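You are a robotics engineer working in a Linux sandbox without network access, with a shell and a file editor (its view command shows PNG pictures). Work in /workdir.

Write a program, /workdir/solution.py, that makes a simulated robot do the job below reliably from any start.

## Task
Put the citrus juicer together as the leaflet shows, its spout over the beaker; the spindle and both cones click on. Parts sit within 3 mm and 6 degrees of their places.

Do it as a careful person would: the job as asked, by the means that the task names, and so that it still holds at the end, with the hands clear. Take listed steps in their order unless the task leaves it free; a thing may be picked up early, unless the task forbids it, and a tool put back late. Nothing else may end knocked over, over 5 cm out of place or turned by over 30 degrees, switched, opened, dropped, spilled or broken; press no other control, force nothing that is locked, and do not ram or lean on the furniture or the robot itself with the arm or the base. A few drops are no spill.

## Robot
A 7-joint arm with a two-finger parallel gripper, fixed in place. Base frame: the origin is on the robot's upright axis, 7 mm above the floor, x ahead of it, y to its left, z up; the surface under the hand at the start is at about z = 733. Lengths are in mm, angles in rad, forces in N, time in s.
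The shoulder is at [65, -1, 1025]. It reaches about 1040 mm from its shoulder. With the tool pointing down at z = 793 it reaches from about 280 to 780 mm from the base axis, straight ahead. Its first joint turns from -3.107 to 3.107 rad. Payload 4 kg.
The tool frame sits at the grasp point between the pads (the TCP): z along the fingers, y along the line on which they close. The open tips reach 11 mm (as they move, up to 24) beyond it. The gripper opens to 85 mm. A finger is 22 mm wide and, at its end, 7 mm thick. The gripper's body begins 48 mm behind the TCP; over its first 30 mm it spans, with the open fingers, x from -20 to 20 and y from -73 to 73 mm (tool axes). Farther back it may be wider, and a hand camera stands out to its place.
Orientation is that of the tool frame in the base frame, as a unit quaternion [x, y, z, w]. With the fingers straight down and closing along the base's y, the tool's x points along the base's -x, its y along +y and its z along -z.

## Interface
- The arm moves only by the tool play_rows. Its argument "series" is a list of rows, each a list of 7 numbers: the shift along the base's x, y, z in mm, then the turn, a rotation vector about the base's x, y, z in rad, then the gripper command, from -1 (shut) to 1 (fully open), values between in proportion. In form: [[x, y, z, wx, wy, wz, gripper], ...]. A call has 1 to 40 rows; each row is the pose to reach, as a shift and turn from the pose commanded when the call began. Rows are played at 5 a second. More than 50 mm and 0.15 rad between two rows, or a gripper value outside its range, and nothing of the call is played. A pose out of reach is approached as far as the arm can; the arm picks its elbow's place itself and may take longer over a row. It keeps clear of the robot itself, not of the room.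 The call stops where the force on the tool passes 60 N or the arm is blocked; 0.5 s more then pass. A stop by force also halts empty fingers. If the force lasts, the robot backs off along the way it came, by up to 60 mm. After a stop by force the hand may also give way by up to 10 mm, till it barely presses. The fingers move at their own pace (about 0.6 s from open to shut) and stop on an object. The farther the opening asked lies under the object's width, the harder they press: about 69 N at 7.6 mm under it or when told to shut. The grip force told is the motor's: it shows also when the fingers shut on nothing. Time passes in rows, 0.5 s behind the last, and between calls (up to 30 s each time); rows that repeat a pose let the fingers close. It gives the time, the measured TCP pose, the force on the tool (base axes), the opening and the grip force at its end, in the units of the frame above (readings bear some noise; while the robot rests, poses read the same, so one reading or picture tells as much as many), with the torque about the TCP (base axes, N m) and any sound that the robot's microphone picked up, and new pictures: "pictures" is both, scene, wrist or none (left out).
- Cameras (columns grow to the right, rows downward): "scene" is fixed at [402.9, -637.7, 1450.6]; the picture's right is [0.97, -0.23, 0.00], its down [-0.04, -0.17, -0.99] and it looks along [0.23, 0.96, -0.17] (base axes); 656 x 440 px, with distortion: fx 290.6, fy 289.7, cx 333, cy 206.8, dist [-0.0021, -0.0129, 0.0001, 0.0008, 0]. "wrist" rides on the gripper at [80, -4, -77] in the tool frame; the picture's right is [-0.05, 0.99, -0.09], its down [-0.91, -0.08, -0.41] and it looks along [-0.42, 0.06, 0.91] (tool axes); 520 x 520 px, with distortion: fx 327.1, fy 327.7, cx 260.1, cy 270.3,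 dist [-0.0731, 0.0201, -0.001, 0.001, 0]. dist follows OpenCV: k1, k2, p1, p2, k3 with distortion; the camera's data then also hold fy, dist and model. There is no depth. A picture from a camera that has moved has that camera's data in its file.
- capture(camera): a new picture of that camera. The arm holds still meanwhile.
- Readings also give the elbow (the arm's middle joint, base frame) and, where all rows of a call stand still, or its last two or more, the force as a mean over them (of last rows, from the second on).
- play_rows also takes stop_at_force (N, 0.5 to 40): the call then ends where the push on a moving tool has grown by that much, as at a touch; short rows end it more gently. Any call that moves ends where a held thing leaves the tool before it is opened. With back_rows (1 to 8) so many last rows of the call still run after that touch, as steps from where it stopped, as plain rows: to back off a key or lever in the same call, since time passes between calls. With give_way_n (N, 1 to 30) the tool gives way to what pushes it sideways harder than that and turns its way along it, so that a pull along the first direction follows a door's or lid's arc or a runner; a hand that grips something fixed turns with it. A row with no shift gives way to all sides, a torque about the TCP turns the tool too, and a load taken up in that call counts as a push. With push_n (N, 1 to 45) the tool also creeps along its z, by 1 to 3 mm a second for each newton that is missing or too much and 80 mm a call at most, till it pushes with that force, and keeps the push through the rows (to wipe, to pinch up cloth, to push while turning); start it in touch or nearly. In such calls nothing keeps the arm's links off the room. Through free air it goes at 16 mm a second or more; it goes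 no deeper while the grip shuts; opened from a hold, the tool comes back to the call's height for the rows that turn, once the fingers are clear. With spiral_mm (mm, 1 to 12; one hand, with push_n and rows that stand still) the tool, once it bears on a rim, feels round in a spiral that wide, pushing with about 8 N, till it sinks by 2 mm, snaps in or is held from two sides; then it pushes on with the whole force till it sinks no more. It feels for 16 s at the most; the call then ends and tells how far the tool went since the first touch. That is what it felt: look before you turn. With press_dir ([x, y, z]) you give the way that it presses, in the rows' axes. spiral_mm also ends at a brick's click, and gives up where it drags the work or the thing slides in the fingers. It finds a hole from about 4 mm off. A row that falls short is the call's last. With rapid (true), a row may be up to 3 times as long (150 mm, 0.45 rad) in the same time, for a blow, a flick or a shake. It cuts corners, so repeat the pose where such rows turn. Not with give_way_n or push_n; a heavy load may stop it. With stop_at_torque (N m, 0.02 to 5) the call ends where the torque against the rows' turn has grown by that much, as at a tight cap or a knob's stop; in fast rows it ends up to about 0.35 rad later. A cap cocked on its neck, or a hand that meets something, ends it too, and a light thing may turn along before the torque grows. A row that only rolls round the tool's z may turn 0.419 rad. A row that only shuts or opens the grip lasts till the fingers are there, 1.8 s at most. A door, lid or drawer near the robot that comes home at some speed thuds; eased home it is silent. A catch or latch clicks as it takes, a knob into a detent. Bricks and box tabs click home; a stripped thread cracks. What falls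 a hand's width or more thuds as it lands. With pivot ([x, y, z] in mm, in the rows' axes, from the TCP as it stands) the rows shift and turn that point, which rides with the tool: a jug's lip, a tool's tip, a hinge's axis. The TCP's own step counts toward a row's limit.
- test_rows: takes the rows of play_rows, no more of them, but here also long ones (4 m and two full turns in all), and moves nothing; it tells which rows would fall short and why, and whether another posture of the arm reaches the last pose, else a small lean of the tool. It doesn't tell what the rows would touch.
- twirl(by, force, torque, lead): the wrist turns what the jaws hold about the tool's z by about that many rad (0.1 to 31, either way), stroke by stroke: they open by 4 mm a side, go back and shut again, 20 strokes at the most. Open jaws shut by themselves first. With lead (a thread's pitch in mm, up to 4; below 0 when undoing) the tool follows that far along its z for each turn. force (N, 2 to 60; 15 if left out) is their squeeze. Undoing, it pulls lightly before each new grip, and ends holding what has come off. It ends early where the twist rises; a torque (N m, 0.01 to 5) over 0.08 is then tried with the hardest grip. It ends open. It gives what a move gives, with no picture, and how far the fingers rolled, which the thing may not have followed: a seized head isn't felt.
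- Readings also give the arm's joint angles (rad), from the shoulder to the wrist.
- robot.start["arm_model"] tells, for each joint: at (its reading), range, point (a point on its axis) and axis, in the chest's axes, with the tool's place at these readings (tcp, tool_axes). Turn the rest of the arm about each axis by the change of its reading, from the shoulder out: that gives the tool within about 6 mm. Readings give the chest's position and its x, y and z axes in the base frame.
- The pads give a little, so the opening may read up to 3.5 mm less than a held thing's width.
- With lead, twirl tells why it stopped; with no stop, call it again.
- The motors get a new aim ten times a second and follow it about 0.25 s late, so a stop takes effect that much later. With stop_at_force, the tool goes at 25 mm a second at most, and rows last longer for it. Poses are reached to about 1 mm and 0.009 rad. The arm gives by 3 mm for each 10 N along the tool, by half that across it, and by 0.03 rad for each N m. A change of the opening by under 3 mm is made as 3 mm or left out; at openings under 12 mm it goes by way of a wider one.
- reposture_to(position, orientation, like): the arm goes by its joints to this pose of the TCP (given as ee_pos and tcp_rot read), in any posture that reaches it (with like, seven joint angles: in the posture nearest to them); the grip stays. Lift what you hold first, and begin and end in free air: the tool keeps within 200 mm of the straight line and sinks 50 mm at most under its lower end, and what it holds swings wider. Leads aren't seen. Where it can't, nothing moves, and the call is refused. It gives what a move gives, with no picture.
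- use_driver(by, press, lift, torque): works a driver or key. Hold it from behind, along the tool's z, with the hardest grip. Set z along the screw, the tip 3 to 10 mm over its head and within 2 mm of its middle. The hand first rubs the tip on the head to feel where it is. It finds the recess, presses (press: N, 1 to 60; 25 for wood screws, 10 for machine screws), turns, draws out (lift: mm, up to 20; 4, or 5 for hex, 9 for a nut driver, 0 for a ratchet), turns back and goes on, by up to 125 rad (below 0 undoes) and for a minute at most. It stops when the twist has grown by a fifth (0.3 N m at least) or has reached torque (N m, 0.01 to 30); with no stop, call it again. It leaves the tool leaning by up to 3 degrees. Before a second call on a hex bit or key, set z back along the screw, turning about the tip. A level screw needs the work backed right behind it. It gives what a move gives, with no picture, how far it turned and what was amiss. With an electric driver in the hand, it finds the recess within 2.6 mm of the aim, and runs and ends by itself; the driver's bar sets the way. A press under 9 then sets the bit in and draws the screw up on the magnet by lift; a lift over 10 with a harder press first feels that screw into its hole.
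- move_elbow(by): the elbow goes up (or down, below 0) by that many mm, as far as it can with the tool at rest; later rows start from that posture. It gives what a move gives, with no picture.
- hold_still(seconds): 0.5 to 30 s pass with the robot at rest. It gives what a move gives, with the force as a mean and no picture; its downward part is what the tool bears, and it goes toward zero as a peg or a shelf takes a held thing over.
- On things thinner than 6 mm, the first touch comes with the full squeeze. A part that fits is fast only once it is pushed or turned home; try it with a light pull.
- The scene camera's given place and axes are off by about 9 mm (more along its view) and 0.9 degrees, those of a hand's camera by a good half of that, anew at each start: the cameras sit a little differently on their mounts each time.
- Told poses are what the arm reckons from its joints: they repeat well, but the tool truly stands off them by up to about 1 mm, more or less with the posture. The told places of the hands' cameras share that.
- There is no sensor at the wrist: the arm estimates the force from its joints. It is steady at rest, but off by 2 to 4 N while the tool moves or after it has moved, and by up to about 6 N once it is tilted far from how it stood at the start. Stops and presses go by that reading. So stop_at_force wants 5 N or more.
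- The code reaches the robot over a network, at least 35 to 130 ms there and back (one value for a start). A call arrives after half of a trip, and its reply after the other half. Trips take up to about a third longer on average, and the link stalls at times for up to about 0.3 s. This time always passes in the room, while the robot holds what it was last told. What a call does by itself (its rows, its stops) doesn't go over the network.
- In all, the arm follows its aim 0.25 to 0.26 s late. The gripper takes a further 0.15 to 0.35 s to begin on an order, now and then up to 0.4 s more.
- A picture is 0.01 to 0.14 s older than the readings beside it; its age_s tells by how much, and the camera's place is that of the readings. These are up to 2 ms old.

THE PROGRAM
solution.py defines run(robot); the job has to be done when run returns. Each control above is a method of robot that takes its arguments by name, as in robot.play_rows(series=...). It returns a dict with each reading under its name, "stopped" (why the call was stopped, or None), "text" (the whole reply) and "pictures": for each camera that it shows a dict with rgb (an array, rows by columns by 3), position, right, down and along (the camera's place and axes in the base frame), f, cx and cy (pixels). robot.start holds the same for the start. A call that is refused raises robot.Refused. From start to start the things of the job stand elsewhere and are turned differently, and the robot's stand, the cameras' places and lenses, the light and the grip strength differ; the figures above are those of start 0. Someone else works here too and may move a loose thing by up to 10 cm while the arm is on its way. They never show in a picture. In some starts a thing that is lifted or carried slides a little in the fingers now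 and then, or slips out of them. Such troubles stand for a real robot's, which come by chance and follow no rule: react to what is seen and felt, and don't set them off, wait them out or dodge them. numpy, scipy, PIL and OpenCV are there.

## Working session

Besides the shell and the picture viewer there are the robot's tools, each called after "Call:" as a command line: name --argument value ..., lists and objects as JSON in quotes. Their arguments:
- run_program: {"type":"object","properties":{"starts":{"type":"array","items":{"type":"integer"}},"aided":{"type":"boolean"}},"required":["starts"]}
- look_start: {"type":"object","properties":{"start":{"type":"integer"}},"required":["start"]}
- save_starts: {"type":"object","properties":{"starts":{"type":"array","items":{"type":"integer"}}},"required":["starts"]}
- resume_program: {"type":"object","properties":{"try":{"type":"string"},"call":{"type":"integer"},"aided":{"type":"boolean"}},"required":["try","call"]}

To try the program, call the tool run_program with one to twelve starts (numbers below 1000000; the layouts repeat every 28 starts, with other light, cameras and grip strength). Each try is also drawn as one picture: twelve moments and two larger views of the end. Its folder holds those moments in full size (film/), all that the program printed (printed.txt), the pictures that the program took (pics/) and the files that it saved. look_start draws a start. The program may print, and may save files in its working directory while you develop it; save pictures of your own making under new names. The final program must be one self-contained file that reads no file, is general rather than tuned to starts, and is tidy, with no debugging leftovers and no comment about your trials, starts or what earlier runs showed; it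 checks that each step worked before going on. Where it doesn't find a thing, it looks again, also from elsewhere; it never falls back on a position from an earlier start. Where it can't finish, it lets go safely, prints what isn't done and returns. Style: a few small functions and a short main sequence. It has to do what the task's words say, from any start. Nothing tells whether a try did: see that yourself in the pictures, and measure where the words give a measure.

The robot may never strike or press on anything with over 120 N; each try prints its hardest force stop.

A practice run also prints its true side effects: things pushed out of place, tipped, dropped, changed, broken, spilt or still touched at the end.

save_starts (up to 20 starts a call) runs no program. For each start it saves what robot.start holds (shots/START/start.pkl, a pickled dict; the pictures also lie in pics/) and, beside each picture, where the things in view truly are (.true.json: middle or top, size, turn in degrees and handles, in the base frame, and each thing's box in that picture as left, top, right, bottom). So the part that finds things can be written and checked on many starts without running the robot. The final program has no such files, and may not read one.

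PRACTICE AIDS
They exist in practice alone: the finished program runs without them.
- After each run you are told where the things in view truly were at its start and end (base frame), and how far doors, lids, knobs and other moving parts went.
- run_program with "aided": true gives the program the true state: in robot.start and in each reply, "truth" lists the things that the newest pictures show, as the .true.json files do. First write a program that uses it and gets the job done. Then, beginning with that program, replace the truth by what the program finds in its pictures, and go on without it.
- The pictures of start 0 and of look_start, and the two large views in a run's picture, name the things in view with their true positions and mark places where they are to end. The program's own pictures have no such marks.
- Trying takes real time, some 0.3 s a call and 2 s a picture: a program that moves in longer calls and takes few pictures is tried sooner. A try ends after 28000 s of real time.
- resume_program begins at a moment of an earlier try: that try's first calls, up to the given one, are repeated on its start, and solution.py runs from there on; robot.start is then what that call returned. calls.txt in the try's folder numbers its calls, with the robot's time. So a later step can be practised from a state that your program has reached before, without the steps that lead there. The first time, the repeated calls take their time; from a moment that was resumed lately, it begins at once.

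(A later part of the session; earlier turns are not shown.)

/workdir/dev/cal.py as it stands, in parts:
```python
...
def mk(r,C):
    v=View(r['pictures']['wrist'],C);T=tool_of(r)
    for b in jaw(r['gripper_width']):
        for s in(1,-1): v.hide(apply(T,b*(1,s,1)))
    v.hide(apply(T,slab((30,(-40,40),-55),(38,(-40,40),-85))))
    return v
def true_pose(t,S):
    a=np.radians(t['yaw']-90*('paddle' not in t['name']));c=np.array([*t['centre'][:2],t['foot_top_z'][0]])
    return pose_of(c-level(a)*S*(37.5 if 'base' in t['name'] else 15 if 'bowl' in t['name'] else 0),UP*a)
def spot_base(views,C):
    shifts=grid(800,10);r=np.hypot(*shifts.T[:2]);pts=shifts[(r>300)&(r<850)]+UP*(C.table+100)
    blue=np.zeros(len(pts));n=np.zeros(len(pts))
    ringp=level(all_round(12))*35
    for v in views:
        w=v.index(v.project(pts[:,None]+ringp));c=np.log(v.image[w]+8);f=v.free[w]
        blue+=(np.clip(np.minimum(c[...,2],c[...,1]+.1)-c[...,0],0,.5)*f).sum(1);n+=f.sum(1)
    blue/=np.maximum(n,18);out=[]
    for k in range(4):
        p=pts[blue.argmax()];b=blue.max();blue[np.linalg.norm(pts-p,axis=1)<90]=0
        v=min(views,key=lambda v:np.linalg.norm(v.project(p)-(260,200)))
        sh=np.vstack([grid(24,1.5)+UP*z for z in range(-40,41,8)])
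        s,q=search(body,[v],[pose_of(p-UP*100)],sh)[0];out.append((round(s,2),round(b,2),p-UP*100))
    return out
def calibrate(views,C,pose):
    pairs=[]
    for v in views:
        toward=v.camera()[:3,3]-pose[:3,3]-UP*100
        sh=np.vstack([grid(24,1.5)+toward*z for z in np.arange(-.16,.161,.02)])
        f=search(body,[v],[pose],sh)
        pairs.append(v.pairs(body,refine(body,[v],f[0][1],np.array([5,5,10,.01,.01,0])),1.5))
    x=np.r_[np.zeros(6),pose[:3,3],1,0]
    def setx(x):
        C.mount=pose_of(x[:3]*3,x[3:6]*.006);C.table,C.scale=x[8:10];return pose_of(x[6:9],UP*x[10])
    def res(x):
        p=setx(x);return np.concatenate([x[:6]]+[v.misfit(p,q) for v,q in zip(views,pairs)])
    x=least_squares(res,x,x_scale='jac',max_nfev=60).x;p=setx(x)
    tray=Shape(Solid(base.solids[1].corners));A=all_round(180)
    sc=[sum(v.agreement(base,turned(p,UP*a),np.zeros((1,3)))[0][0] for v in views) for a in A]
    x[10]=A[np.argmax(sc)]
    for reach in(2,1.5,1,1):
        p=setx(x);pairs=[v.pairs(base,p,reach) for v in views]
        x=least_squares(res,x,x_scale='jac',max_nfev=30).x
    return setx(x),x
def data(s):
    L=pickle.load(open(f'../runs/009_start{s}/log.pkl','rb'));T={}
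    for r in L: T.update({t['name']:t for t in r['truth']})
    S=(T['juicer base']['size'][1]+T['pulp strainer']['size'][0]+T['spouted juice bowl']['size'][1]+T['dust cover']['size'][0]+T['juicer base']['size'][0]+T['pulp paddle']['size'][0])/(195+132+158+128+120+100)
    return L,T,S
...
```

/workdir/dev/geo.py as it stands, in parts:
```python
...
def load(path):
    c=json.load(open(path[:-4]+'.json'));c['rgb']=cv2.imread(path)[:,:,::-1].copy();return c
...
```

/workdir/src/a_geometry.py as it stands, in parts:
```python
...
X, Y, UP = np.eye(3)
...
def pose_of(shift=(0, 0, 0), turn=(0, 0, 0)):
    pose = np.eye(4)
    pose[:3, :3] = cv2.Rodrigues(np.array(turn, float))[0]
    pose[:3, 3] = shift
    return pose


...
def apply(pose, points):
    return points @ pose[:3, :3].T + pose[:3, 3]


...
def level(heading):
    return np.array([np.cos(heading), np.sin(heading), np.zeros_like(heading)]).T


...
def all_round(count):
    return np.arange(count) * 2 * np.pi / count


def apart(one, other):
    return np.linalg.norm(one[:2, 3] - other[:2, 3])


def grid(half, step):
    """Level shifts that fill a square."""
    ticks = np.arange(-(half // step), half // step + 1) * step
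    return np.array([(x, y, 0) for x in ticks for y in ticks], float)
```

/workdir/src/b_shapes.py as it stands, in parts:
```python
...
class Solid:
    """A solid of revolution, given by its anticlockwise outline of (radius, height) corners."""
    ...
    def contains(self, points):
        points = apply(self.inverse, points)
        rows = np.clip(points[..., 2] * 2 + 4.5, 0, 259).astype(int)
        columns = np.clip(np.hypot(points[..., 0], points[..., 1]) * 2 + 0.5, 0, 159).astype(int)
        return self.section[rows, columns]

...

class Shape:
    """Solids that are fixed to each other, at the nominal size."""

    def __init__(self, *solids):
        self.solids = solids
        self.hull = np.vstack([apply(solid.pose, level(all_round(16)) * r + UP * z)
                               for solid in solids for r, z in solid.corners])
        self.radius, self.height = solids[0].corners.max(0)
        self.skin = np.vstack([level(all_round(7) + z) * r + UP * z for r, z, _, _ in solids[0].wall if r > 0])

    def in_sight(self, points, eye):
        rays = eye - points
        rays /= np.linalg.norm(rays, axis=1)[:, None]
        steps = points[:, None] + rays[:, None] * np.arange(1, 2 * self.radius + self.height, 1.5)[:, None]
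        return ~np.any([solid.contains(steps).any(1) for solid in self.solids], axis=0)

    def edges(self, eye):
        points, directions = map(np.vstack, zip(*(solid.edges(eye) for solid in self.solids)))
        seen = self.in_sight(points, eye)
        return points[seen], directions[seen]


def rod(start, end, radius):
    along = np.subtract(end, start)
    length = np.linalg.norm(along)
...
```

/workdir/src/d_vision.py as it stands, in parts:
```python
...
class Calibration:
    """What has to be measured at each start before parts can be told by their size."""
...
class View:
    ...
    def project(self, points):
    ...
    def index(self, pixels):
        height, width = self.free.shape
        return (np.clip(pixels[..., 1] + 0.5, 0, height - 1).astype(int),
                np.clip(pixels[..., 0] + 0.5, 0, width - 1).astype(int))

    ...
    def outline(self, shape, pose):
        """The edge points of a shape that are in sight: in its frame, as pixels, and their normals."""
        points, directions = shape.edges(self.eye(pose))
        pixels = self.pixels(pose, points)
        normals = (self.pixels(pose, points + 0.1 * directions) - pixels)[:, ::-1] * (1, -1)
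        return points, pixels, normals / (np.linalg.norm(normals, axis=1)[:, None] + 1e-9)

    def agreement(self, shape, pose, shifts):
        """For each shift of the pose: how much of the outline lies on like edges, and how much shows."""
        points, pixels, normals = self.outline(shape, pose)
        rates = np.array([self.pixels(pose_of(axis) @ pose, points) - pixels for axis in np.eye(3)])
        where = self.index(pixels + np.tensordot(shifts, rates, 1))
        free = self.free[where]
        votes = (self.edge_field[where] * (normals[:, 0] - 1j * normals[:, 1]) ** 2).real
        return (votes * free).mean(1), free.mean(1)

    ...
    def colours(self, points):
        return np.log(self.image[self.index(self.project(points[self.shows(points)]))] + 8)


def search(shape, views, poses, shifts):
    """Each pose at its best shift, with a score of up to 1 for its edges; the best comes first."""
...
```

```bash
cd /workdir && python - <<'E'
s=open('src/b_shapes.py').read()
a=s.index('class Shape:')
s=s[:a]+'''class Shape:
    """Solids that are fixed to each other, and straight edges besides, at the nominal size."""

    def __init__(self, *solids, lines=()):
        self.solids = solids
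        ends = np.array(lines, float).reshape(-1, 2, 3)
        self.lines = (np.vstack(np.linspace(ends[:, 0], ends[:, 1], 16)), np.tile(ends[:, 1] - ends[:, 0], (16, 1)) / 50)
        self.hull = np.vstack([apply(solid.pose, level(all_round(16)) * r + UP * z)
                               for solid in solids for r, z in solid.corners] + [self.lines[0]])
        self.radius, self.height = solids[0].corners[:, 0].max(), self.hull[:, 2].max()
        self.skin = np.vstack([level(all_round(7) + z) * r + UP * z for r, z, _, _ in solids[0].wall if r > 0])

    def in_sight(self, points, eye):
        rays = eye - points
        rays /= np.linalg.norm(rays, axis=1)[:, None]
        lengths = np.linspace(1, np.sqrt(2 * self.radius + self.height), 48) ** 2
        steps = points[:, None] + rays[:, None] * lengths[:, None]
        return ~np.any([solid.contains(steps).any(1) for solid in self.solids], axis=0)

    def edges(self, eye):
        points, directions = map(np.vstack, zip(self.lines, *(solid.edges(eye) for solid in self.solids)))
        seen = self.in_sight(points, eye)
        return points[seen], directions[seen]
'''
open('src/b_shapes.py','w').write(s)
s=open('src/d_vision.py').read()
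a=s.index("        points, pixels, normals = self.outline(shape, pose)\n        rates");b=s.index('        free = self.free[where]')
s=s[:a]+'''        points, _, normals = self.outline(shape, pose)
        some = np.linspace(0, len(points) - 1, 90).astype(int)
        points, normals = apply(pose, points[some] * self.calibration.scale), normals[some]
        where = self.index(self.project(points + shifts[:, None]))
'''+s[b:]
open('src/d_vision.py','w').write(s)
E
cat > dev/profs.py <<'E'
base=Shape(Solid([(0,0),(59,0),(60,82),(55.7,98),(55.7,106),(51.5,106),(51.5,98),(11,98),(11,116),(7,116),(7,98),(0,98)]),
 Solid([(0,0),(37,0),(37,6),(34.5,6),(34.5,11.5),(31.5,11.5),(31.5,6),(0,6)],(98,0,0)),
 lines=[l for y in(1,-1) for l in(((14,58*y,6),(106,36*y,6)),((51,7*y,106),(55,7.7*y,106)))])
body=Shape(base.solids[0])
dish=Shape(Solid([(0,0),(30,0),(30,16),(27.3,16),(27,4),(0,4)]))
beaker=Shape(Solid([(0,0),(23.8,0),(27,66),(25,66),(22,4),(0,4)]))
ring=Shape(Solid([(12,0),(18,0),(18,10),(12,10)]))
spindle=Shape(Solid([(0,0),(6,0),(6,82),(0,82)]))
strainer=Shape(Solid([(15.6,0),(59.5,0),(60,23),(66,23),(66,26),(57.3,26),(56.7,3),(15.6,3)]))
bowl=Shape(Solid([(12,10),(46,10),(46,0),(50,0),(50,10),(64,10),(64,58),(61,58),(61,14),(14.7,14),(14.7,42),(11.7,42)]),Solid([(0,0),(5.5,0),(5.5,27),(0,27)],(64,0,20),(0,1.72,0)))
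lime=Shape(Solid([(0,0),(20.8,0),(20.8,9.5),(17.7,19.5),(12,30.5),(6.4,38),(2,42),(0,42)]))
orange=Shape(Solid([(0,0),(28.8,0),(28.8,12.6),(23,30),(17,41),(8,51.6),(2.5,56),(0,56)]))
cover=Shape(Solid([(55.5,6),(64,6),(64,9),(55.5,9)]),Solid([(0,68),(11.5,68),(11.5,85),(0,85)]))
paddle=Shape(Solid([(7,0),(13,0),(13,14),(7,14)]),lines=[((14*a,y,12),(50*a,y,12)) for a in(1,-1) for y in(2,-2)])
SH={'juicer base':base,'drip dish':dish,'juice beaker':beaker,'seal ring':ring,'drive spindle':spindle,'spouted juice bowl':bowl,'pulp strainer':strainer,'pulp paddle':paddle,'small lime cone':lime,'large orange cone':orange,'dust cover':cover}
E
cd dev && python - <<'E'
s=open('cal.py').read()
a=s.index("    tray=Shape");b=s.index("    for reach in(2,")
s=s[:a]+'''    A=all_round(180);x[10]=A[cmap(views,p[:3,3]+level(A)*98*C.scale,grid(24,6)+UP*8).sum(1).argmin()]
'''+s[b:].replace("reach in(2,1.5,1,1)","reach in(3,2,1.5,1,1)")
s=s.replace("def spot_base",'''def cmap(views,c,o):
    t=0;n=0
    for v in views:
        w=v.index(v.project(c[:,None]+o));f=v.free[w][...,None];t=t+((np.log(v.image[w]+8)-4.7)*f).sum(1);n=n+f.sum(1)
    return t/np.maximum(n,1.5*len(o))
def spot_base''')
open('cal.py','w').write(s)
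E
python cal.py | sed 's/np.float64//g' | grep '^ '
cat > det.py <<'E'
from cal import *
K=pickle.load(open('cal.pkl','rb'))
for s in map(int,sys.argv[1:]):
    L,T,S=data(s);C=Calibration(*K[s][:3]);V=[mk(r,C) for r in L[1:10]];B=K[s][3]
    tiles=[B[:3,3]+g for g in grid(560,80) if np.linalg.norm(g)<560 and 200<np.linalg.norm((B[:3,3]+g)[:2]-(60,0))<940]
    print(s,len(tiles))
    for n,sh in SH.items():
        if 'base' in n: continue
        if 'bowl' in n or 'paddle' in n: sh=Shape(sh.solids[0])
        t0=time.time();tp=true_pose(T[n],S)
        f=search(sh,V,[pose_of(t+UP*4*('spindle' in n)) for t in tiles],grid(40,2))
        def col(p):
            c=np.median(np.vstack([v.colours(apply(p,sh.skin*C.scale)) for v in V]),0);return f'{c[0]-c[2]:5.2f} {c[1]-(c[0]+c[2])/2:5.2f} {c.mean():4.1f}'
        def near(p):
            m=min(T,key=lambda m:np.linalg.norm(p[:2,3]-T[m]['centre'][:2]));return m[-8:] if np.linalg.norm(p[:2,3]-T[m]['centre'][:2])<70 else '?'
        g=[e for e in f if apart(e[1],tp)<6][:1];b=[e for e in f if apart(e[1],tp)>15][:3]
        print(f'{n[-8:]:9}',*[f'{a:.2f} ({col(p)}) {apart(p,tp):.1f}' for a,p in g],'|',*[f'{a:.2f} {near(p):8} ({col(p)})' for a,p in b],round(time.time()-t0))
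E
export OMP_NUM_THREADS=1; python det.py 100 101 102 103 > /tmp/a.txt & python det.py 104 105 106 107 > /tmp/b.txt; wait; cat /tmp/a.txt /tmp/b.txt | sort -s -k1,1
```

```text
    9 [-0.8 -0.3 -0.9] -0.0 1.0074 [ 0.8  5.3 -7.6  0.8  2.2 -1.3] 3.1
    8 [-0.9 -0.4 -0.8] -0.3 1.0007 [-3.6 -3.4  0.7 -1.8  2.7  0.4] 2.5
    9 [ 0.5  0.  -1.3] 2.2 1.0037 [-2.2 -1.1 -2.7  2.8  1.7  0.6] 2.9
    7 [ 0.8  0.1 -1.2] -0.2 1.0009 [ 0.6 -0.8  5.9  3.5 -0.9 -6.2] 2.1
    9 [ 0.7 -0.5 -0.9] 0.4 1.0044 [-1.9 -8.3  3.6 -2.8  3.7  3.5] 2.6
    6 [-0.1 -0.5 -0.2] 0.2 1.0 [-1.3 -2.1 -4.1  2.4 -4.4 -0.6] 2.1
    7 [ 0.   0.2 -0.1] 0.3 1.0012 [-1.   3.   3.5  2.6 -6.  -1.7] 2.1
    8 [ 0.4  0.  -0.5] -0.4 1.0022 [-0.4  1.1  4.8 -0.   7.9 11.4] 2.2
 spindle  0.70 ( 0.44  0.01  4.4) 3.0 | 0.62 strainer ( 0.15 -0.04  5.1) 0.50 strainer ( 0.15 -0.04  5.2) 0.48 strainer ( 0.06 -0.01  5.2) 2
 spindle  0.56 ( 0.32  0.11  4.5) 0.8 | 0.50 ?        ( 0.74  0.26  4.9) 0.47 strainer ( 0.00  0.06  5.1) 0.46 ?        ( 0.72  0.26  4.9) 2
 spindle  | 0.59 ?        ( 0.20  0.01  4.9) 0.47 strainer ( 0.12  0.01  5.3) 0.44 strainer ( 0.18  0.02  4.7) 2
 spindle  0.48 ( 0.33 -0.01  4.2) 1.6 | 0.41 eal ring ( 0.28 -0.07  4.3) 0.38 ?        ( 0.21 -0.01  5.2) 0.36 ?        ( 0.17 -0.02  5.2) 2
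 spindle  0.56 ( 0.35 -0.05  4.3) 0.8 | 0.61 strainer ( 0.14 -0.06  4.8) 0.55 strainer ( 0.08 -0.05  5.2) 0.54 ?        ( 0.68 -0.00  4.7) 3
 spindle  0.52 ( 0.24  0.07  4.5) 0.6 | 0.67 ?        ( 0.03  0.01  5.0) 0.61 strainer (-0.03 -0.01  5.4) 0.49 ice bowl ( 0.02  0.01  5.0) 1
 spindle  0.60 ( 0.29  0.01  4.6) 0.6 | 0.46 ?        ( 0.13 -0.02  5.3) 0.39 rip dish (-0.03 -0.01  5.4) 0.37 ?        ( 0.02  0.01  5.4) 2
 spindle  0.70 ( 0.22  0.02  4.7) 2.6 | 0.44 strainer (-0.03  0.05  5.4) 0.44 strainer (-0.04  0.04  5.5) 0.44  leaflet ( 0.02  0.07  5.4) 2
100 117
101 123
102 119
103 107
104 121
105 113
106 107
107 115
e beaker  0.69 ( 0.38  0.37  4.3) 0.8 | 0.49 strainer ( 0.07 -0.00  5.5) 0.47 ?        ( 0.18 -0.03  5.3) 0.46 strainer ( 0.11 -0.03  5.1) 2
e beaker  0.64 ( 0.38  0.53  4.3) 0.8 | 0.49 ?        (-0.06  0.06  4.2) 0.46 strainer ( 0.07  0.06  5.0) 0.37 ?        ( 0.07  0.08  5.3) 2
e beaker  0.67 ( 0.40  0.34  4.5) 1.2 | 0.45 ?        ( 0.13 -0.01  4.4) 0.44 strainer ( 0.09 -0.00  5.5) 0.44 strainer ( 0.16  0.01  5.2) 2
e beaker  0.56 ( 0.36  0.31  4.4) 0.6 | 0.47 ?        ( 0.16 -0.02  5.1) 0.37 nge cone ( 1.34  0.21  4.4) 0.36 ?        ( 0.16 -0.01  5.1) 2
e beaker  0.84 ( 0.43  0.39  4.5) 1.2 | 0.59 strainer ( 0.06 -0.05  5.2) 0.58 ?        ( 0.24 -0.05  4.9) 0.56 ?        ( 0.16 -0.03  5.1) 3
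e beaker  0.81 ( 0.22  0.47  4.3) 0.6 | 0.43 ?        ( 0.02  0.00  5.1) 0.41 ?        ( 0.01  0.00  5.1) 0.40 strainer (-0.02 -0.01  5.3) 2
e beaker  0.72 ( 0.30  0.42  4.6) 0.6 | 0.82 rip dish (-0.03 -0.01  5.5) 0.68 rip dish (-0.03 -0.01  5.5) 0.51 ?        ( 0.06 -0.01  5.1) 2
e beaker  0.70 ( 0.21  0.46  4.6) 1.3 | 0.50 ?        (-0.06  0.04  4.5) 0.46 strainer (-0.03  0.05  5.3) 0.40 ?        ( 0.01  0.07  5.5) 2
eal ring  0.73 ( 1.18 -0.07  4.3) 0.9 | 0.80 strainer ( 0.10 -0.03  5.0) 0.77 strainer ( 0.11 -0.03  5.0) 0.55 strainer ( 0.14 -0.04  5.1) 2
eal ring  0.90 ( 1.15  0.10  4.7) 1.3 | 0.78 strainer ( 0.01  0.06  5.0) 0.64 strainer (-0.00  0.05  5.1) 0.44 strainer (-0.00  0.05  5.2) 2
eal ring  0.90 ( 1.30 -0.01  4.7) 0.8 | 0.81 strainer ( 0.11  0.01  5.1) 0.51 strainer ( 0.14  0.02  5.1) 0.49 strainer ( 0.16  0.01  5.2) 2
eal ring  0.92 ( 1.15 -0.12  4.6) 1.0 | 0.63 strainer ( 0.10 -0.04  4.9) 0.41 p paddle ( 0.11 -0.03  4.4) 0.38 strainer ( 0.03 -0.06  5.2) 2
eal ring  0.91 ( 0.75 -0.07  4.9) 0.2 | 0.56 cer base (-0.19  0.02  4.7) 0.54 ice bowl ( 0.15 -0.06  5.0) 0.51 ?        ( 0.38 -0.05  4.7) 3
eal ring  0.89 ( 0.87  0.06  4.9) 1.4 | 0.77 strainer (-0.06 -0.00  5.3) 0.48 ice bowl (-0.02 -0.00  5.0) 0.47 p paddle (-0.09 -0.01  4.6) 2
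eal ring  0.89 ( 0.84 -0.13  4.9) 0.6 | 0.48 strainer (-0.07  0.00  5.1) 0.45 p paddle (-0.05  0.00  4.7) 0.39 nge cone ( 1.17  0.07  4.8) 2
eal ring  0.94 ( 0.65  0.01  4.8) 0.5 | 0.85 strainer (-0.03  0.06  5.1) 0.46 strainer (-0.00  0.05  5.2) 0.46 strainer (-0.00  0.05  5.1) 2
ice bowl  0.87 ( 0.14 -0.02  5.1) 0.7 | 0.80 strainer ( 0.10 -0.03  5.3) 0.76 strainer ( 0.10 -0.03  5.3) 0.57 strainer ( 0.11 -0.03  5.2) 3
ice bowl  0.84 ( 0.09  0.08  5.2) 1.3 | 0.60 strainer ( 0.02  0.06  5.1) 0.41 strainer ( 0.01  0.06  5.1) 0.32 cer base (-0.27  0.11  4.9) 3
ice bowl  0.84 ( 0.27  0.04  5.2) 1.3 | 0.70 strainer ( 0.14  0.01  5.2) 0.40 cer base (-0.14  0.09  5.0) 0.28 ?        ( 0.18 -0.01  4.2) 3
ice bowl  0.83 ( 0.15 -0.01  5.2) 2.1 | 0.43 strainer ( 0.12 -0.04  4.8) 0.42 strainer ( 0.11 -0.04  4.8) 0.36 cer base (-0.22  0.08  5.1) 3
ice bowl  0.87 ( 0.15 -0.05  5.0) 1.1 | 0.69 strainer ( 0.12 -0.06  4.8) 0.66 cer base (-0.16  0.03  5.0) 0.31 ?        ( 0.13 -0.03  4.7) 4
ice bowl  0.87 ( 0.04  0.01  5.0) 0.7 | 0.49 strainer (-0.04 -0.01  5.4) 0.31 cer base (-0.40  0.05  5.0) 0.31 ice bowl ( 0.06  0.02  4.9) 2
ice bowl  0.84 ( 0.03  0.02  5.4) 0.4 | 0.37 strainer (-0.03 -0.00  5.0) 0.27 cer base (-0.27  0.07  5.0) 0.26 ?        ( 0.02  0.01  5.4) 2
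ice bowl  0.86 ( 0.02  0.07  5.2) 0.4 | 0.64 strainer (-0.02  0.05  5.3) 0.35 cer base (-0.30  0.12  5.0) 0.25 ?        ( 0.01  0.07  5.4) 2
ime cone  0.63 ( 0.61  0.55  4.5) 1.2 | 0.71 strainer ( 0.11 -0.04  5.1) 0.69 strainer ( 0.12 -0.03  5.0) 0.60 strainer ( 0.14 -0.04  5.3) 2
ime cone  0.74 ( 0.83  0.73  4.4) 1.2 | 0.78 eal ring ( 0.52  0.08  4.6) 0.70 strainer ( 0.04  0.05  5.1) 0.55 ront ear ( 0.47  0.14  5.3) 2
ime cone  0.79 ( 0.85  0.67  4.6) 1.1 | 0.82 ?        ( 0.06 -0.00  4.2) 0.79 eal ring ( 0.62  0.01  4.7) 0.73 strainer ( 0.11  0.01  5.3) 2
ime cone  0.66 ( 0.56  0.57  4.5) 3.3 | 0.88 eal ring ( 0.61 -0.05  4.5) 0.56 eal ring ( 0.62 -0.02  4.5) 0.51 ice bowl ( 0.13 -0.02  5.1) 2
ime cone  0.85 ( 0.79  0.63  4.6) 0.2 | 0.79 eal ring ( 0.48 -0.05  4.8) 0.77 ?        ( 0.33 -0.05  4.7) 0.75 ?        ( 0.37 -0.05  4.7) 3
ime cone  0.87 ( 0.60  0.70  4.7) 0.6 | 0.85 eal ring ( 0.28 -0.02  5.0) 0.75 strainer (-0.01 -0.01  5.4) 0.73 ?        ( 0.09  0.01  4.7) 1
ime cone  0.80 ( 0.65  0.56  4.8) 1.9 | 0.75 eal ring ( 0.36  0.01  4.8) 0.53 nge cone ( 1.28  0.11  4.9) 0.53 rip dish (-0.04 -0.00  5.5) 2
ime cone  0.79 ( 0.38  0.49  4.8) 0.5 | 0.85 eal ring ( 0.27  0.01  4.7) 0.83 eal ring ( 0.27  0.01  4.7) 0.78 strainer (-0.01  0.05  5.3) 2
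nge cone  0.76 ( 1.53  0.27  4.4) 3.1 | 0.95 rip dish ( 0.13 -0.02  5.5) 0.87 rip dish ( 0.14 -0.03  5.5) 0.56 strainer ( 0.13 -0.04  5.2) 2
nge cone  0.85 ( 1.40  0.24  4.7) 1.6 | 0.79 rip dish (-0.05  0.01  5.4) 0.78 rip dish (-0.05  0.01  5.4) 0.71 ?        (-0.06  0.06  4.2) 2
nge cone  0.87 ( 2.19  0.59  4.4) 0.2 | 0.91 rip dish ( 0.14  0.02  5.5) 0.75 ?        ( 0.07 -0.00  4.2) 0.74 ?        ( 0.06 -0.00  4.2) 2
nge cone  0.90 ( 1.87  0.43  4.4) 0.6 | 0.79 rip dish ( 0.10 -0.05  4.9) 0.50 ice bowl ( 0.14 -0.02  5.2) 0.49 cer base ( 0.08 -0.04  4.1) 2
nge cone  0.90 ( 1.86  0.42  4.6) 0.2 | 0.91 rip dish (-0.01 -0.03  5.4) 0.61 ?        ( 0.19 -0.04  5.2) 0.61 strainer ( 0.08 -0.06  5.0) 3
nge cone  0.90 ( 2.07  0.64  4.5) 0.6 | 0.84 rip dish (-0.11 -0.02  5.3) 0.60 cer base (-0.11 -0.02  4.2) 0.58 ?        ( 0.43 -0.16  5.0) 2
nge cone  0.88 ( 1.10  0.06  4.9) 1.2 | 0.94 rip dish (-0.03 -0.01  5.5) 0.91 rip dish (-0.03 -0.02  5.5) 0.55 cer base (-0.07 -0.01  4.2) 2
nge cone  0.87 ( 1.03  0.26  4.9) 0.5 | 0.59 rip dish (-0.11  0.07  5.0) 0.55 cer base (-0.08  0.06  4.1) 0.53  spindle ( 0.46  0.07  5.2) 2
p paddle  0.56 (-0.01 -0.05  4.1) 1.4 | 0.61 eal ring ( 0.83 -0.18  4.1) 0.58 strainer ( 0.07 -0.02  4.7) 0.54 strainer ( 0.05 -0.02  4.7) 2
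p paddle  0.57 (-0.07  0.06  4.3) 0.8 | 0.74 eal ring ( 0.54  0.07  4.5) 0.51 strainer ( 0.06  0.07  4.8) 0.39 strainer ( 0.05  0.07  4.8) 2
p paddle  0.59 ( 0.10  0.01  4.5) 0.8 | 0.70 eal ring ( 0.74  0.07  4.6) 0.54 strainer ( 0.11  0.03  4.9) 0.49 strainer ( 0.17  0.02  4.9) 2
p paddle  0.61 ( 0.12 -0.05  4.2) 1.2 | 0.80 eal ring ( 0.70 -0.12  4.3) 0.47 strainer ( 0.10 -0.03  4.8) 0.42  eye nut ( 0.92  0.19  4.5) 2
p paddle  0.61 ( 0.06 -0.04  4.2) 1.4 | 0.76 eal ring ( 0.44 -0.06  4.7) 0.60 ice bowl ( 0.15 -0.07  4.4) 0.52 ?        ( 0.24 -0.00  4.6) 3
p paddle  0.65 (-0.10 -0.01  4.3) 0.9 | 0.72 eal ring ( 0.43  0.05  4.8) 0.59 strainer (-0.06  0.00  5.2) 0.50 ?        ( 0.06  0.06  4.6) 2
p paddle  0.59 (-0.05 -0.02  4.5) 1.0 | 0.69 eal ring ( 0.49 -0.20  4.6) 0.39 st cover (-0.11  0.03  4.9) 0.38 ?        (-0.21  0.05  4.9) 2
p paddle  0.53 (-0.10  0.06  4.5) 1.0 | 0.78 eal ring ( 0.38 -0.07  4.6) 0.74 eal ring ( 0.38 -0.07  4.6) 0.63 strainer (-0.04  0.09  4.9) 2
rip dish  0.93 ( 0.13 -0.03  5.5) 1.9 | 0.58 nge cone ( 1.73  0.35  4.4) 0.54 strainer ( 0.12 -0.03  5.3) 0.49 strainer ( 0.07 -0.00  5.5) 3
rip dish  0.87 (-0.05  0.01  5.4) 0.2 | 0.69 nge cone ( 1.44  0.22  4.6) 0.65 ?        (-0.06  0.06  4.2) 0.46 strainer (-0.01  0.06  5.2) 2
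rip dish  0.89 ( 0.12  0.02  5.5) 0.2 | 0.83 ?        ( 0.05  0.00  4.2) 0.76 nge cone ( 2.34  0.65  4.3) 0.74 ?        ( 0.06  0.00  4.2) 2
rip dish  0.84 ( 0.10 -0.04  4.9) 1.0 | 0.84 nge cone ( 1.93  0.46  4.3) 0.48 cer base ( 0.08 -0.04  4.2) 0.36 strainer ( 0.05 -0.05  5.1) 2
rip dish  0.89 (-0.01 -0.01  5.4) 0.2 | 0.79 nge cone ( 2.06  0.50  4.5) 0.71 nge cone ( 2.07  0.48  4.5) 0.58 strainer ( 0.06 -0.06  5.2) 3
rip dish  0.85 (-0.11 -0.02  5.3) 0.9 | 0.72 nge cone ( 2.39  0.78  4.3) 0.51 cer base (-0.11 -0.01  4.2) 0.51 ?        ( 0.44 -0.16  5.0) 2
rip dish  0.91 (-0.03 -0.01  5.5) 2.1 | 0.77 nge cone ( 1.13  0.05  4.8) 0.49 cer base (-0.09 -0.01  4.2) 0.40 ime cone ( 0.53  0.44  4.7) 2
rip dish  0.68 (-0.15  0.06  5.2) 2.6 | 0.65 nge cone ( 1.13  0.26  4.8) 0.52  spindle ( 0.46  0.07  5.1) 0.50 cer base (-0.08  0.06  4.2) 2
st cover  0.57 ( 0.03 -0.02  4.7) 0.9 | 0.79 strainer ( 0.11 -0.04  5.3) 0.78 strainer ( 0.11 -0.04  5.3) 0.63 ?        ( 0.12 -0.06  4.3) 3
st cover  0.52 (-0.10  0.10  4.9) 0.2 | 0.63 strainer ( 0.03  0.05  5.1) 0.54 strainer ( 0.02  0.07  5.1) 0.54 ice bowl ( 0.11  0.09  5.0) 3
st cover  0.57 ( 0.09  0.03  4.8) 0.8 | 0.68 strainer ( 0.20  0.03  5.0) 0.47 ice bowl ( 0.30  0.05  5.1) 0.46 ice bowl ( 0.31  0.04  5.0) 2
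st cover  0.60 ( 0.03 -0.00  4.8) 1.0 | 0.54 ice bowl ( 0.19 -0.00  5.0) 0.50 strainer ( 0.10 -0.07  4.8) 0.47 strainer ( 0.09 -0.03  5.0) 2
st cover  0.57 ( 0.01 -0.03  4.9) 0.2 | 0.72 strainer ( 0.18 -0.06  4.9) 0.61 cer base (-0.16  0.03  4.9) 0.54 ice bowl ( 0.14 -0.05  4.9) 4
st cover  0.65 (-0.11  0.02  4.9) 0.6 | 0.69 strainer (-0.05  0.00  5.3) 0.63 ice bowl ( 0.04  0.03  4.8) 0.54 strainer (-0.01 -0.01  5.4) 2
st cover  0.54 (-0.11  0.03  4.9) 1.2 | 0.55 ice bowl ( 0.05  0.02  5.2) 0.47 strainer (-0.01 -0.02  4.9) 0.47 strainer (-0.02 -0.01  5.0) 2
st cover  0.70 (-0.13  0.08  5.2) 0.5 | 0.65 strainer (-0.01  0.05  5.2) 0.54 ice bowl ( 0.02  0.08  5.0) 0.53 ice bowl ( 0.01  0.07  5.0) 2
strainer  0.90 ( 0.09 -0.04  5.3) 0.9 | 0.66 ?        ( 0.26  0.00  4.1) 0.59 ice bowl ( 0.16 -0.02  5.1) 0.44 ?        ( 0.13 -0.05  4.3) 3
strainer  0.87 ( 0.00  0.05  5.2) 1.8 | 0.55 ice bowl ( 0.08  0.08  5.2) 0.52 ice bowl ( 0.08  0.08  5.2) 0.32 ice bowl ( 0.10  0.09  5.2) 3
strainer  0.91 ( 0.14  0.01  5.3) 0.8 | 0.51 ice bowl ( 0.30  0.05  5.2) 0.46 ice bowl ( 0.28  0.04  5.2) 0.39 ?        ( 0.15 -0.02  4.2) 2
strainer  0.77 ( 0.06 -0.05  5.1) 2.0 | 0.60 ice bowl ( 0.15 -0.01  5.2) 0.46 ice bowl ( 0.14 -0.02  5.2) 0.40 cer base (-0.22  0.09  5.0) 3
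strainer  0.81 ( 0.06 -0.06  5.2) 1.2 | 0.63 cer base (-0.20  0.04  5.0) 0.61 ice bowl ( 0.13 -0.05  5.2) 0.38 st cover ( 0.03 -0.03  4.8) 3
strainer  0.88 (-0.03 -0.00  5.4) 2.0 | 0.51 ice bowl ( 0.05  0.02  5.0) 0.39 st cover (-0.11  0.02  4.9) 0.38 st cover (-0.11  0.02  4.9) 2
strainer  0.73 (-0.03 -0.01  5.0) 1.0 | 0.61 ice bowl ( 0.02  0.02  5.4) 0.31 cer base (-0.27  0.08  4.9) 0.31 ?        ( 0.02  0.01  5.4) 2
strainer  0.87 (-0.02  0.05  5.3) 2.4 | 0.66 ice bowl ( 0.02  0.07  5.2) 0.59 ice bowl ( 0.01  0.07  5.2) 0.47 ice bowl ( 0.02  0.07  5.2) 2
```

```bash
cd /workdir && sed -n '/^def run/,$p' runs/009_start100/solution.py; grep -h -A3 '^== drive\|^== seal\|^== small' runs/008_start4/printed.txt | cut -c1-250 | head -20; grep -h 'down\|push\|after' runs/008_start4/printed.txt | cut -c1-330 | head -30
```

```text
def run(robot):
    a=Arm(robot); T=truth(robot); b=T['juicer base']; S=(b['size'][1]+T['pulp strainer']['size'][0]+T['spouted juice bowl']['size'][1])/(195+132+158); z0=b['foot_top_z'][0]
    yb=np.radians(b['yaw']-90); B=np.array(b['centre'][:2])-37.5*S*u(yb); F=B+98*S*u(yb); top=116; print('S',S,'B',B,'F',F,z0)
    def pos(n):
        c=np.array(T[n]['centre'][:2])
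        return c+15*S*u(np.radians(T[n]['yaw']+90)) if 'bowl' in n else c
    todo=list(PARTS)
    def fine(p,psi,th):
        go(a,p,psi,th); E=[]
        for i in range(4):
            e=p-a.last['ee_pos']; E.append(e.round(1).tolist())
            if i<3: a.play([(a.p,a.R)]*2)
        E.append(Rot.from_matrix(a.R@Rot.from_quat(a.last['tcp_rot']).as_matrix().T).as_rotvec().round(3).tolist())
        print(' fine',E)
    def snap(tag):
        r=robot.capture(camera='wrist'); r['tag']=tag; a.log.append(r); T.update({t['name']:t for t in r['truth']})
    for n in PARTS:
        if PARTS[n][6]: continue
        todo.remove(n); r,h,w,zt,off,zs,tray=PARTS[n]
        O=np.array([[*B,64*S,z0+top*S]]+[[*pos(m),PARTS[m][0]*S,T[m]['foot_top_z'][1]] for m in todo]+([[*pos('drive spindle'),35*S,z0+28*S]] if 'spindle' not in n else [])+([] if tray else [[*F,30*S,z0+75*S]]))
        O2=O if tray else np.array([[0,0,1,0.]])
        foot=np.array([*pos(n),T[n]['foot_top_z'][0]]); seat=np.array([*(F if tray else B),z0+zs*S])
        best=[]; H=np.arange(36)*np.pi/18
        for th in(0,.1,.2,.3,.4,.5,.6,.7,.8,-.1,-.2,-.3):
            for side in((1,-1) if off else (1,)):
                c1=np.array([cost(foot,n,S,p,th,side,O) for p in H])
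                if 'paddle' in n: c1+=100*(abs(np.sin(H-np.radians(T[n]['yaw'])))>.5)
                if 'bowl' in n:
                    d=yb-np.radians(T[n]['yaw']-90); c=c1+[cost(seat,n,S,p+d,th,side,O2) for p in H]; best.append((c.min(),th,side,H[c.argmin()],H[c.argmin()]+d))
                else:
                    c2=np.array([cost(seat,n,S,p,th,side,O2) for p in H]); best.append((c1.min()+c2.min(),th,side,H[c1.argmin()],H[c2.argmin()]))
        c,th,side,p1,p2=min(best); print('==',n,np.round([c,th,side,p1,p2],2))
        g,_=grasp(foot,n,S,p1,th,side); q,_=grasp(seat,n,S,p2,th,side); zc=g[2]-foot[2]+z0+top*S+25
        a.g=opn=min(1,(w*S+18)/42.5-1)
        go(a,[*g[:2],max(zc,a.p[2])],p1,th); go(a,g+UP*((h-zt)*S+10),p1,th); snap(n+' near')
        foot[:2]=pos(n); g,_=grasp(foot,n,S,p1,th,side); go(a,g+UP*((h-zt)*S+10),p1,th)
        go(a,g,p1,th,stop_at_force=10)
        a.g=-1 if n not in('seal ring','juice beaker') else (w*S-5)/42.5-1
        print(' grip',txt(a.play([(a.p,a.R)]*2)),a.last['gripper_force']); snap(n+' grip')
        go(a,g+UP*40,p1,th); print(' lift',txt(go(a,[*g[:2],zc],p1,th))); snap(n+' lift'); go(a,[*q[:2],zc],p2,th); snap(n+' hover')
        e=np.r_[pos(n),T[n]['foot_top_z'][0]]-a.last['ee_pos']-(seat-q); print(' inhand',e.round(1),T[n]['tilt'],a.last['joint angles'])
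        if np.linalg.norm(e)>30: continue
        if np.hypot(*e[:2])>1.3: q[:2]-=e[:2]
        entry=((9 if 'dish' in n else 22) if tray else top)-zs
        fine(q+UP*(entry*S+4),p2,th); snap(n+' entry')
        r=a.play([(a.p-UP*d,a.R) for d in np.linspace(0,entry*S+14,8)[1:]],stop_at_force=8); print(' down',round((r['ee_pos'][2]-q[2])/S+zs,1),txt(r))
        if 'cone' in n or 'spindle' in n or r['ee_pos'][2]-q[2]>6:
            for i in range(16):
                r=a.play([(a.p-UP*2,a.R)],pictures='none'); print(' push',round((r['ee_pos'][2]-q[2])/S+zs,1),txt(r))
                if r['ft_force'][2]>(46 if 'cone' in n or 'spindle' in n else 10): break
            r=a.play([(np.array([*a.p[:2],r['ee_pos'][2]]),a.R)]*2); print(' after',txt(r))
        a.g=opn; a.play([(a.p,a.R)]*2)
        if not tray: top=max(top,zs+h)
        go(a,[*a.p[:2],a.p[2]+45],p2,th); print(' err',(a.p-a.last['ee_pos']).round(1)); go(a,[*q[:2],max(a.p[2]+1,z0+top*S+50)],p2,th); snap(n+' placed')
        print(' placed',((pos(n)-B)@np.array([u(yb),u(yb+np.pi/2)]).T/S).round(1),((np.array(T[n]['foot_top_z'])-z0)/S).round(1),T[n]['tilt'],T[n]['yaw'],T['juicer base']['centre'])
    pickle.dump(a.log,open('log.pkl','wb'))
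def look(a,t,rel,th,dist):
    psi=azim(t)+rel; R=toolR(psi,th*u(psi))
    for i in range(6):
        p=t-R@(a.cp+dist*(a.cR@[0,-.2,1])); R=reachable(p,R)
    return go(a,p,psi,th)
def run(robot):
    a=Arm(robot); T=truth(robot)
    def snap(tag):
        r=a.play([(a.p,a.R)]*2,pictures='wrist'); r['tag']=tag
    for f in np.arange(-4,5)*.48:
        go(a,[*(AX+450*u(f)),1100],f,.55); snap('survey')
    b=T['juicer base']; B=np.array([*(np.array(b['centre'][:2])-37.5*u(np.radians(b['yaw']-90))),840])
    for v in[(2.5,.1,200),(1.3,.45,280),(0,-.15,220),(-1.3,0,200),(-2.5,.3,280),(0,.7,240)]:
        look(a,B,*v); snap('cal')
    print(a.last['joint angles'])
    pickle.dump([robot.start]+a.log,open('log.pkl','wb'))
== seal ring [1.21 0.1  1.   5.93 5.76]
 grip ([640.0, -425.4, 771.4], [-1.0, -1.3, 0.0], 32.8, ['mean force: [-1.05, -1.21, -0.04]']) 3.1
 lift ([639.1, -425.2, 912.4], [0.3, -0.2, 2.5], 32.8, [])
 inhand [-0.8  0.1  0.6] 0 [-0.452, 0.379, 0.07, 1.861, -0.038, 0.803, 0.019]
--
== drive spindle [0.01 0.   1.   5.41 5.76]
 grip ([403.7, -430.6, 826.3], [0.3, -2.0, 3.7], 12.0, ['mean force: [0.32, -1.88, 3.59]']) 21.7
 lift ([404.1, -429.5, 964.6], [-0.3, 0.8, 1.6], 12.0, [])
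 inhand [ 0.2  0.4 -0.8] 1 [-0.436, 0.374, 0.093, 1.67, -0.038, 1.098, 0.019]
--
== small lime cone [0.01 0.   1.   5.93 5.76]
 grip ([691.9, -246.0, 773.2], [-1.3, -2.0, 5.9], 41.6, ['mean force: [-1.25, -1.49, 6.39]']) 21.6
 lift ([690.8, -245.3, 978.0], [0.6, -0.6, 0.2], 41.6, [])
 inhand [-0.8  0.5 -3.2] 1 [-0.426, 0.36, 0.106, 1.641, -0.044, 1.14, 0.024]
 down 99.1 ([441.1, -208.6, 871.2], [0.5, -1.3, -0.7], 34.3, ["stopped in row 7: the force on the tool changed by as much as was asked; the commanded pose now lies on the row's line, as far along as the tool got"])
 down 99.9 ([442.1, -209.5, 922.3], [-0.4, -0.5, 1.7], 12.0, ["stopped in row 7: the force on the tool changed by as much as was asked; the commanded pose now lies on the row's line, as far along as the tool got"])
 push 99.9 ([442.3, -209.5, 922.3], [-1.0, -0.2, 5.0], 12.0, [])
 push 99.8 ([442.4, -209.3, 922.2], [-1.4, -0.7, 8.7], 12.0, [])
 push 99.7 ([442.6, -209.8, 922.1], [-1.4, 0.6, 12.5], 12.0, [])
 push 99.7 ([442.6, -209.8, 922.1], [-1.9, 0.4, 16.0], 12.0, [])
 push 99.7 ([442.7, -209.7, 922.1], [-2.5, 0.7, 19.7], 12.0, [])
 push 98.6 ([442.5, -209.3, 921.0], [-3.9, 2.3, 22.5], 12.0, ['heard: snap'])
 push 98.6 ([442.4, -209.3, 921.0], [-3.6, 1.8, 25.1], 12.0, [])
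 push 95.4 ([443.0, -209.6, 917.8], [-3.0, 0.2, 22.9], 12.0, [])
 push 94.6 ([443.1, -209.6, 917.0], [-3.7, 0.6, 26.1], 12.0, [])
 push 92.2 ([443.4, -209.9, 914.6], [-2.9, 0.7, 22.0], 12.0, [])
 push 90.9 ([443.5, -210.1, 913.3], [-4.3, 1.2, 26.0], 12.0, [])
 push 87.7 ([444.1, -210.2, 910.1], [-2.8, -0.2, 22.3], 12.0, [])
 push 87.2 ([444.1, -210.2, 909.6], [-2.1, -0.3, 26.0], 12.0, [])
 push 86.9 ([444.1, -210.0, 909.3], [-2.9, 0.1, 29.6], 12.0, [])
 push 82.1 ([444.2, -210.3, 904.4], [-1.6, -0.3, 24.5], 12.0, [])
 push 82.1 ([444.2, -210.3, 904.4], [-3.1, 0.6, 28.8], 12.0, [])
 after ([444.1, -210.2, 904.4], [3.5, -3.0, 1.6], 12.0, [])
 down 97.5 ([442.0, -209.4, 886.9], [0.7, -0.6, 2.2], 29.9, ["stopped in row 7: the force on the tool changed by as much as was asked; the commanded pose now lies on the row's line, as far along as the tool got"])
 down 176.8 ([442.1, -208.9, 949.8], [-0.1, -0.4, 1.0], 24.7, ["stopped in row 3: the force on the tool changed by as much as was asked; the commanded pose now lies on the row's line, as far along as the tool got"])
 push 174.8 ([442.1, -209.1, 947.8], [0.4, -0.5, 1.7], 24.7, [])
 push 172.7 ([442.2, -208.9, 945.7], [1.6, -0.7, 3.0], 24.7, [])
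 push 170.9 ([441.9, -208.6, 943.9], [1.1, -0.3, 2.9], 24.7, [])
 push 168.6 ([441.9, -208.5, 941.6], [1.4, 0.0, 3.6], 24.7, [])
 push 167.7 ([441.9, -208.7, 940.7], [1.3, 1.1, 3.4], 24.7, [])
 push 165.8 ([441.7, -208.4, 938.8], [0.5, 1.9, 4.3], 24.7, [])
 push 163.4 ([441.8, -208.4, 936.4], [-0.3, 2.7, 2.9], 24.7, [])
 push 161.8 ([441.9, -208.2, 934.7], [0.3, 1.3, 3.3], 24.7, [])
 push 160.2 ([441.8, -208.0, 933.1], [0.5, 1.7, 3.1], 24.7, [])
```

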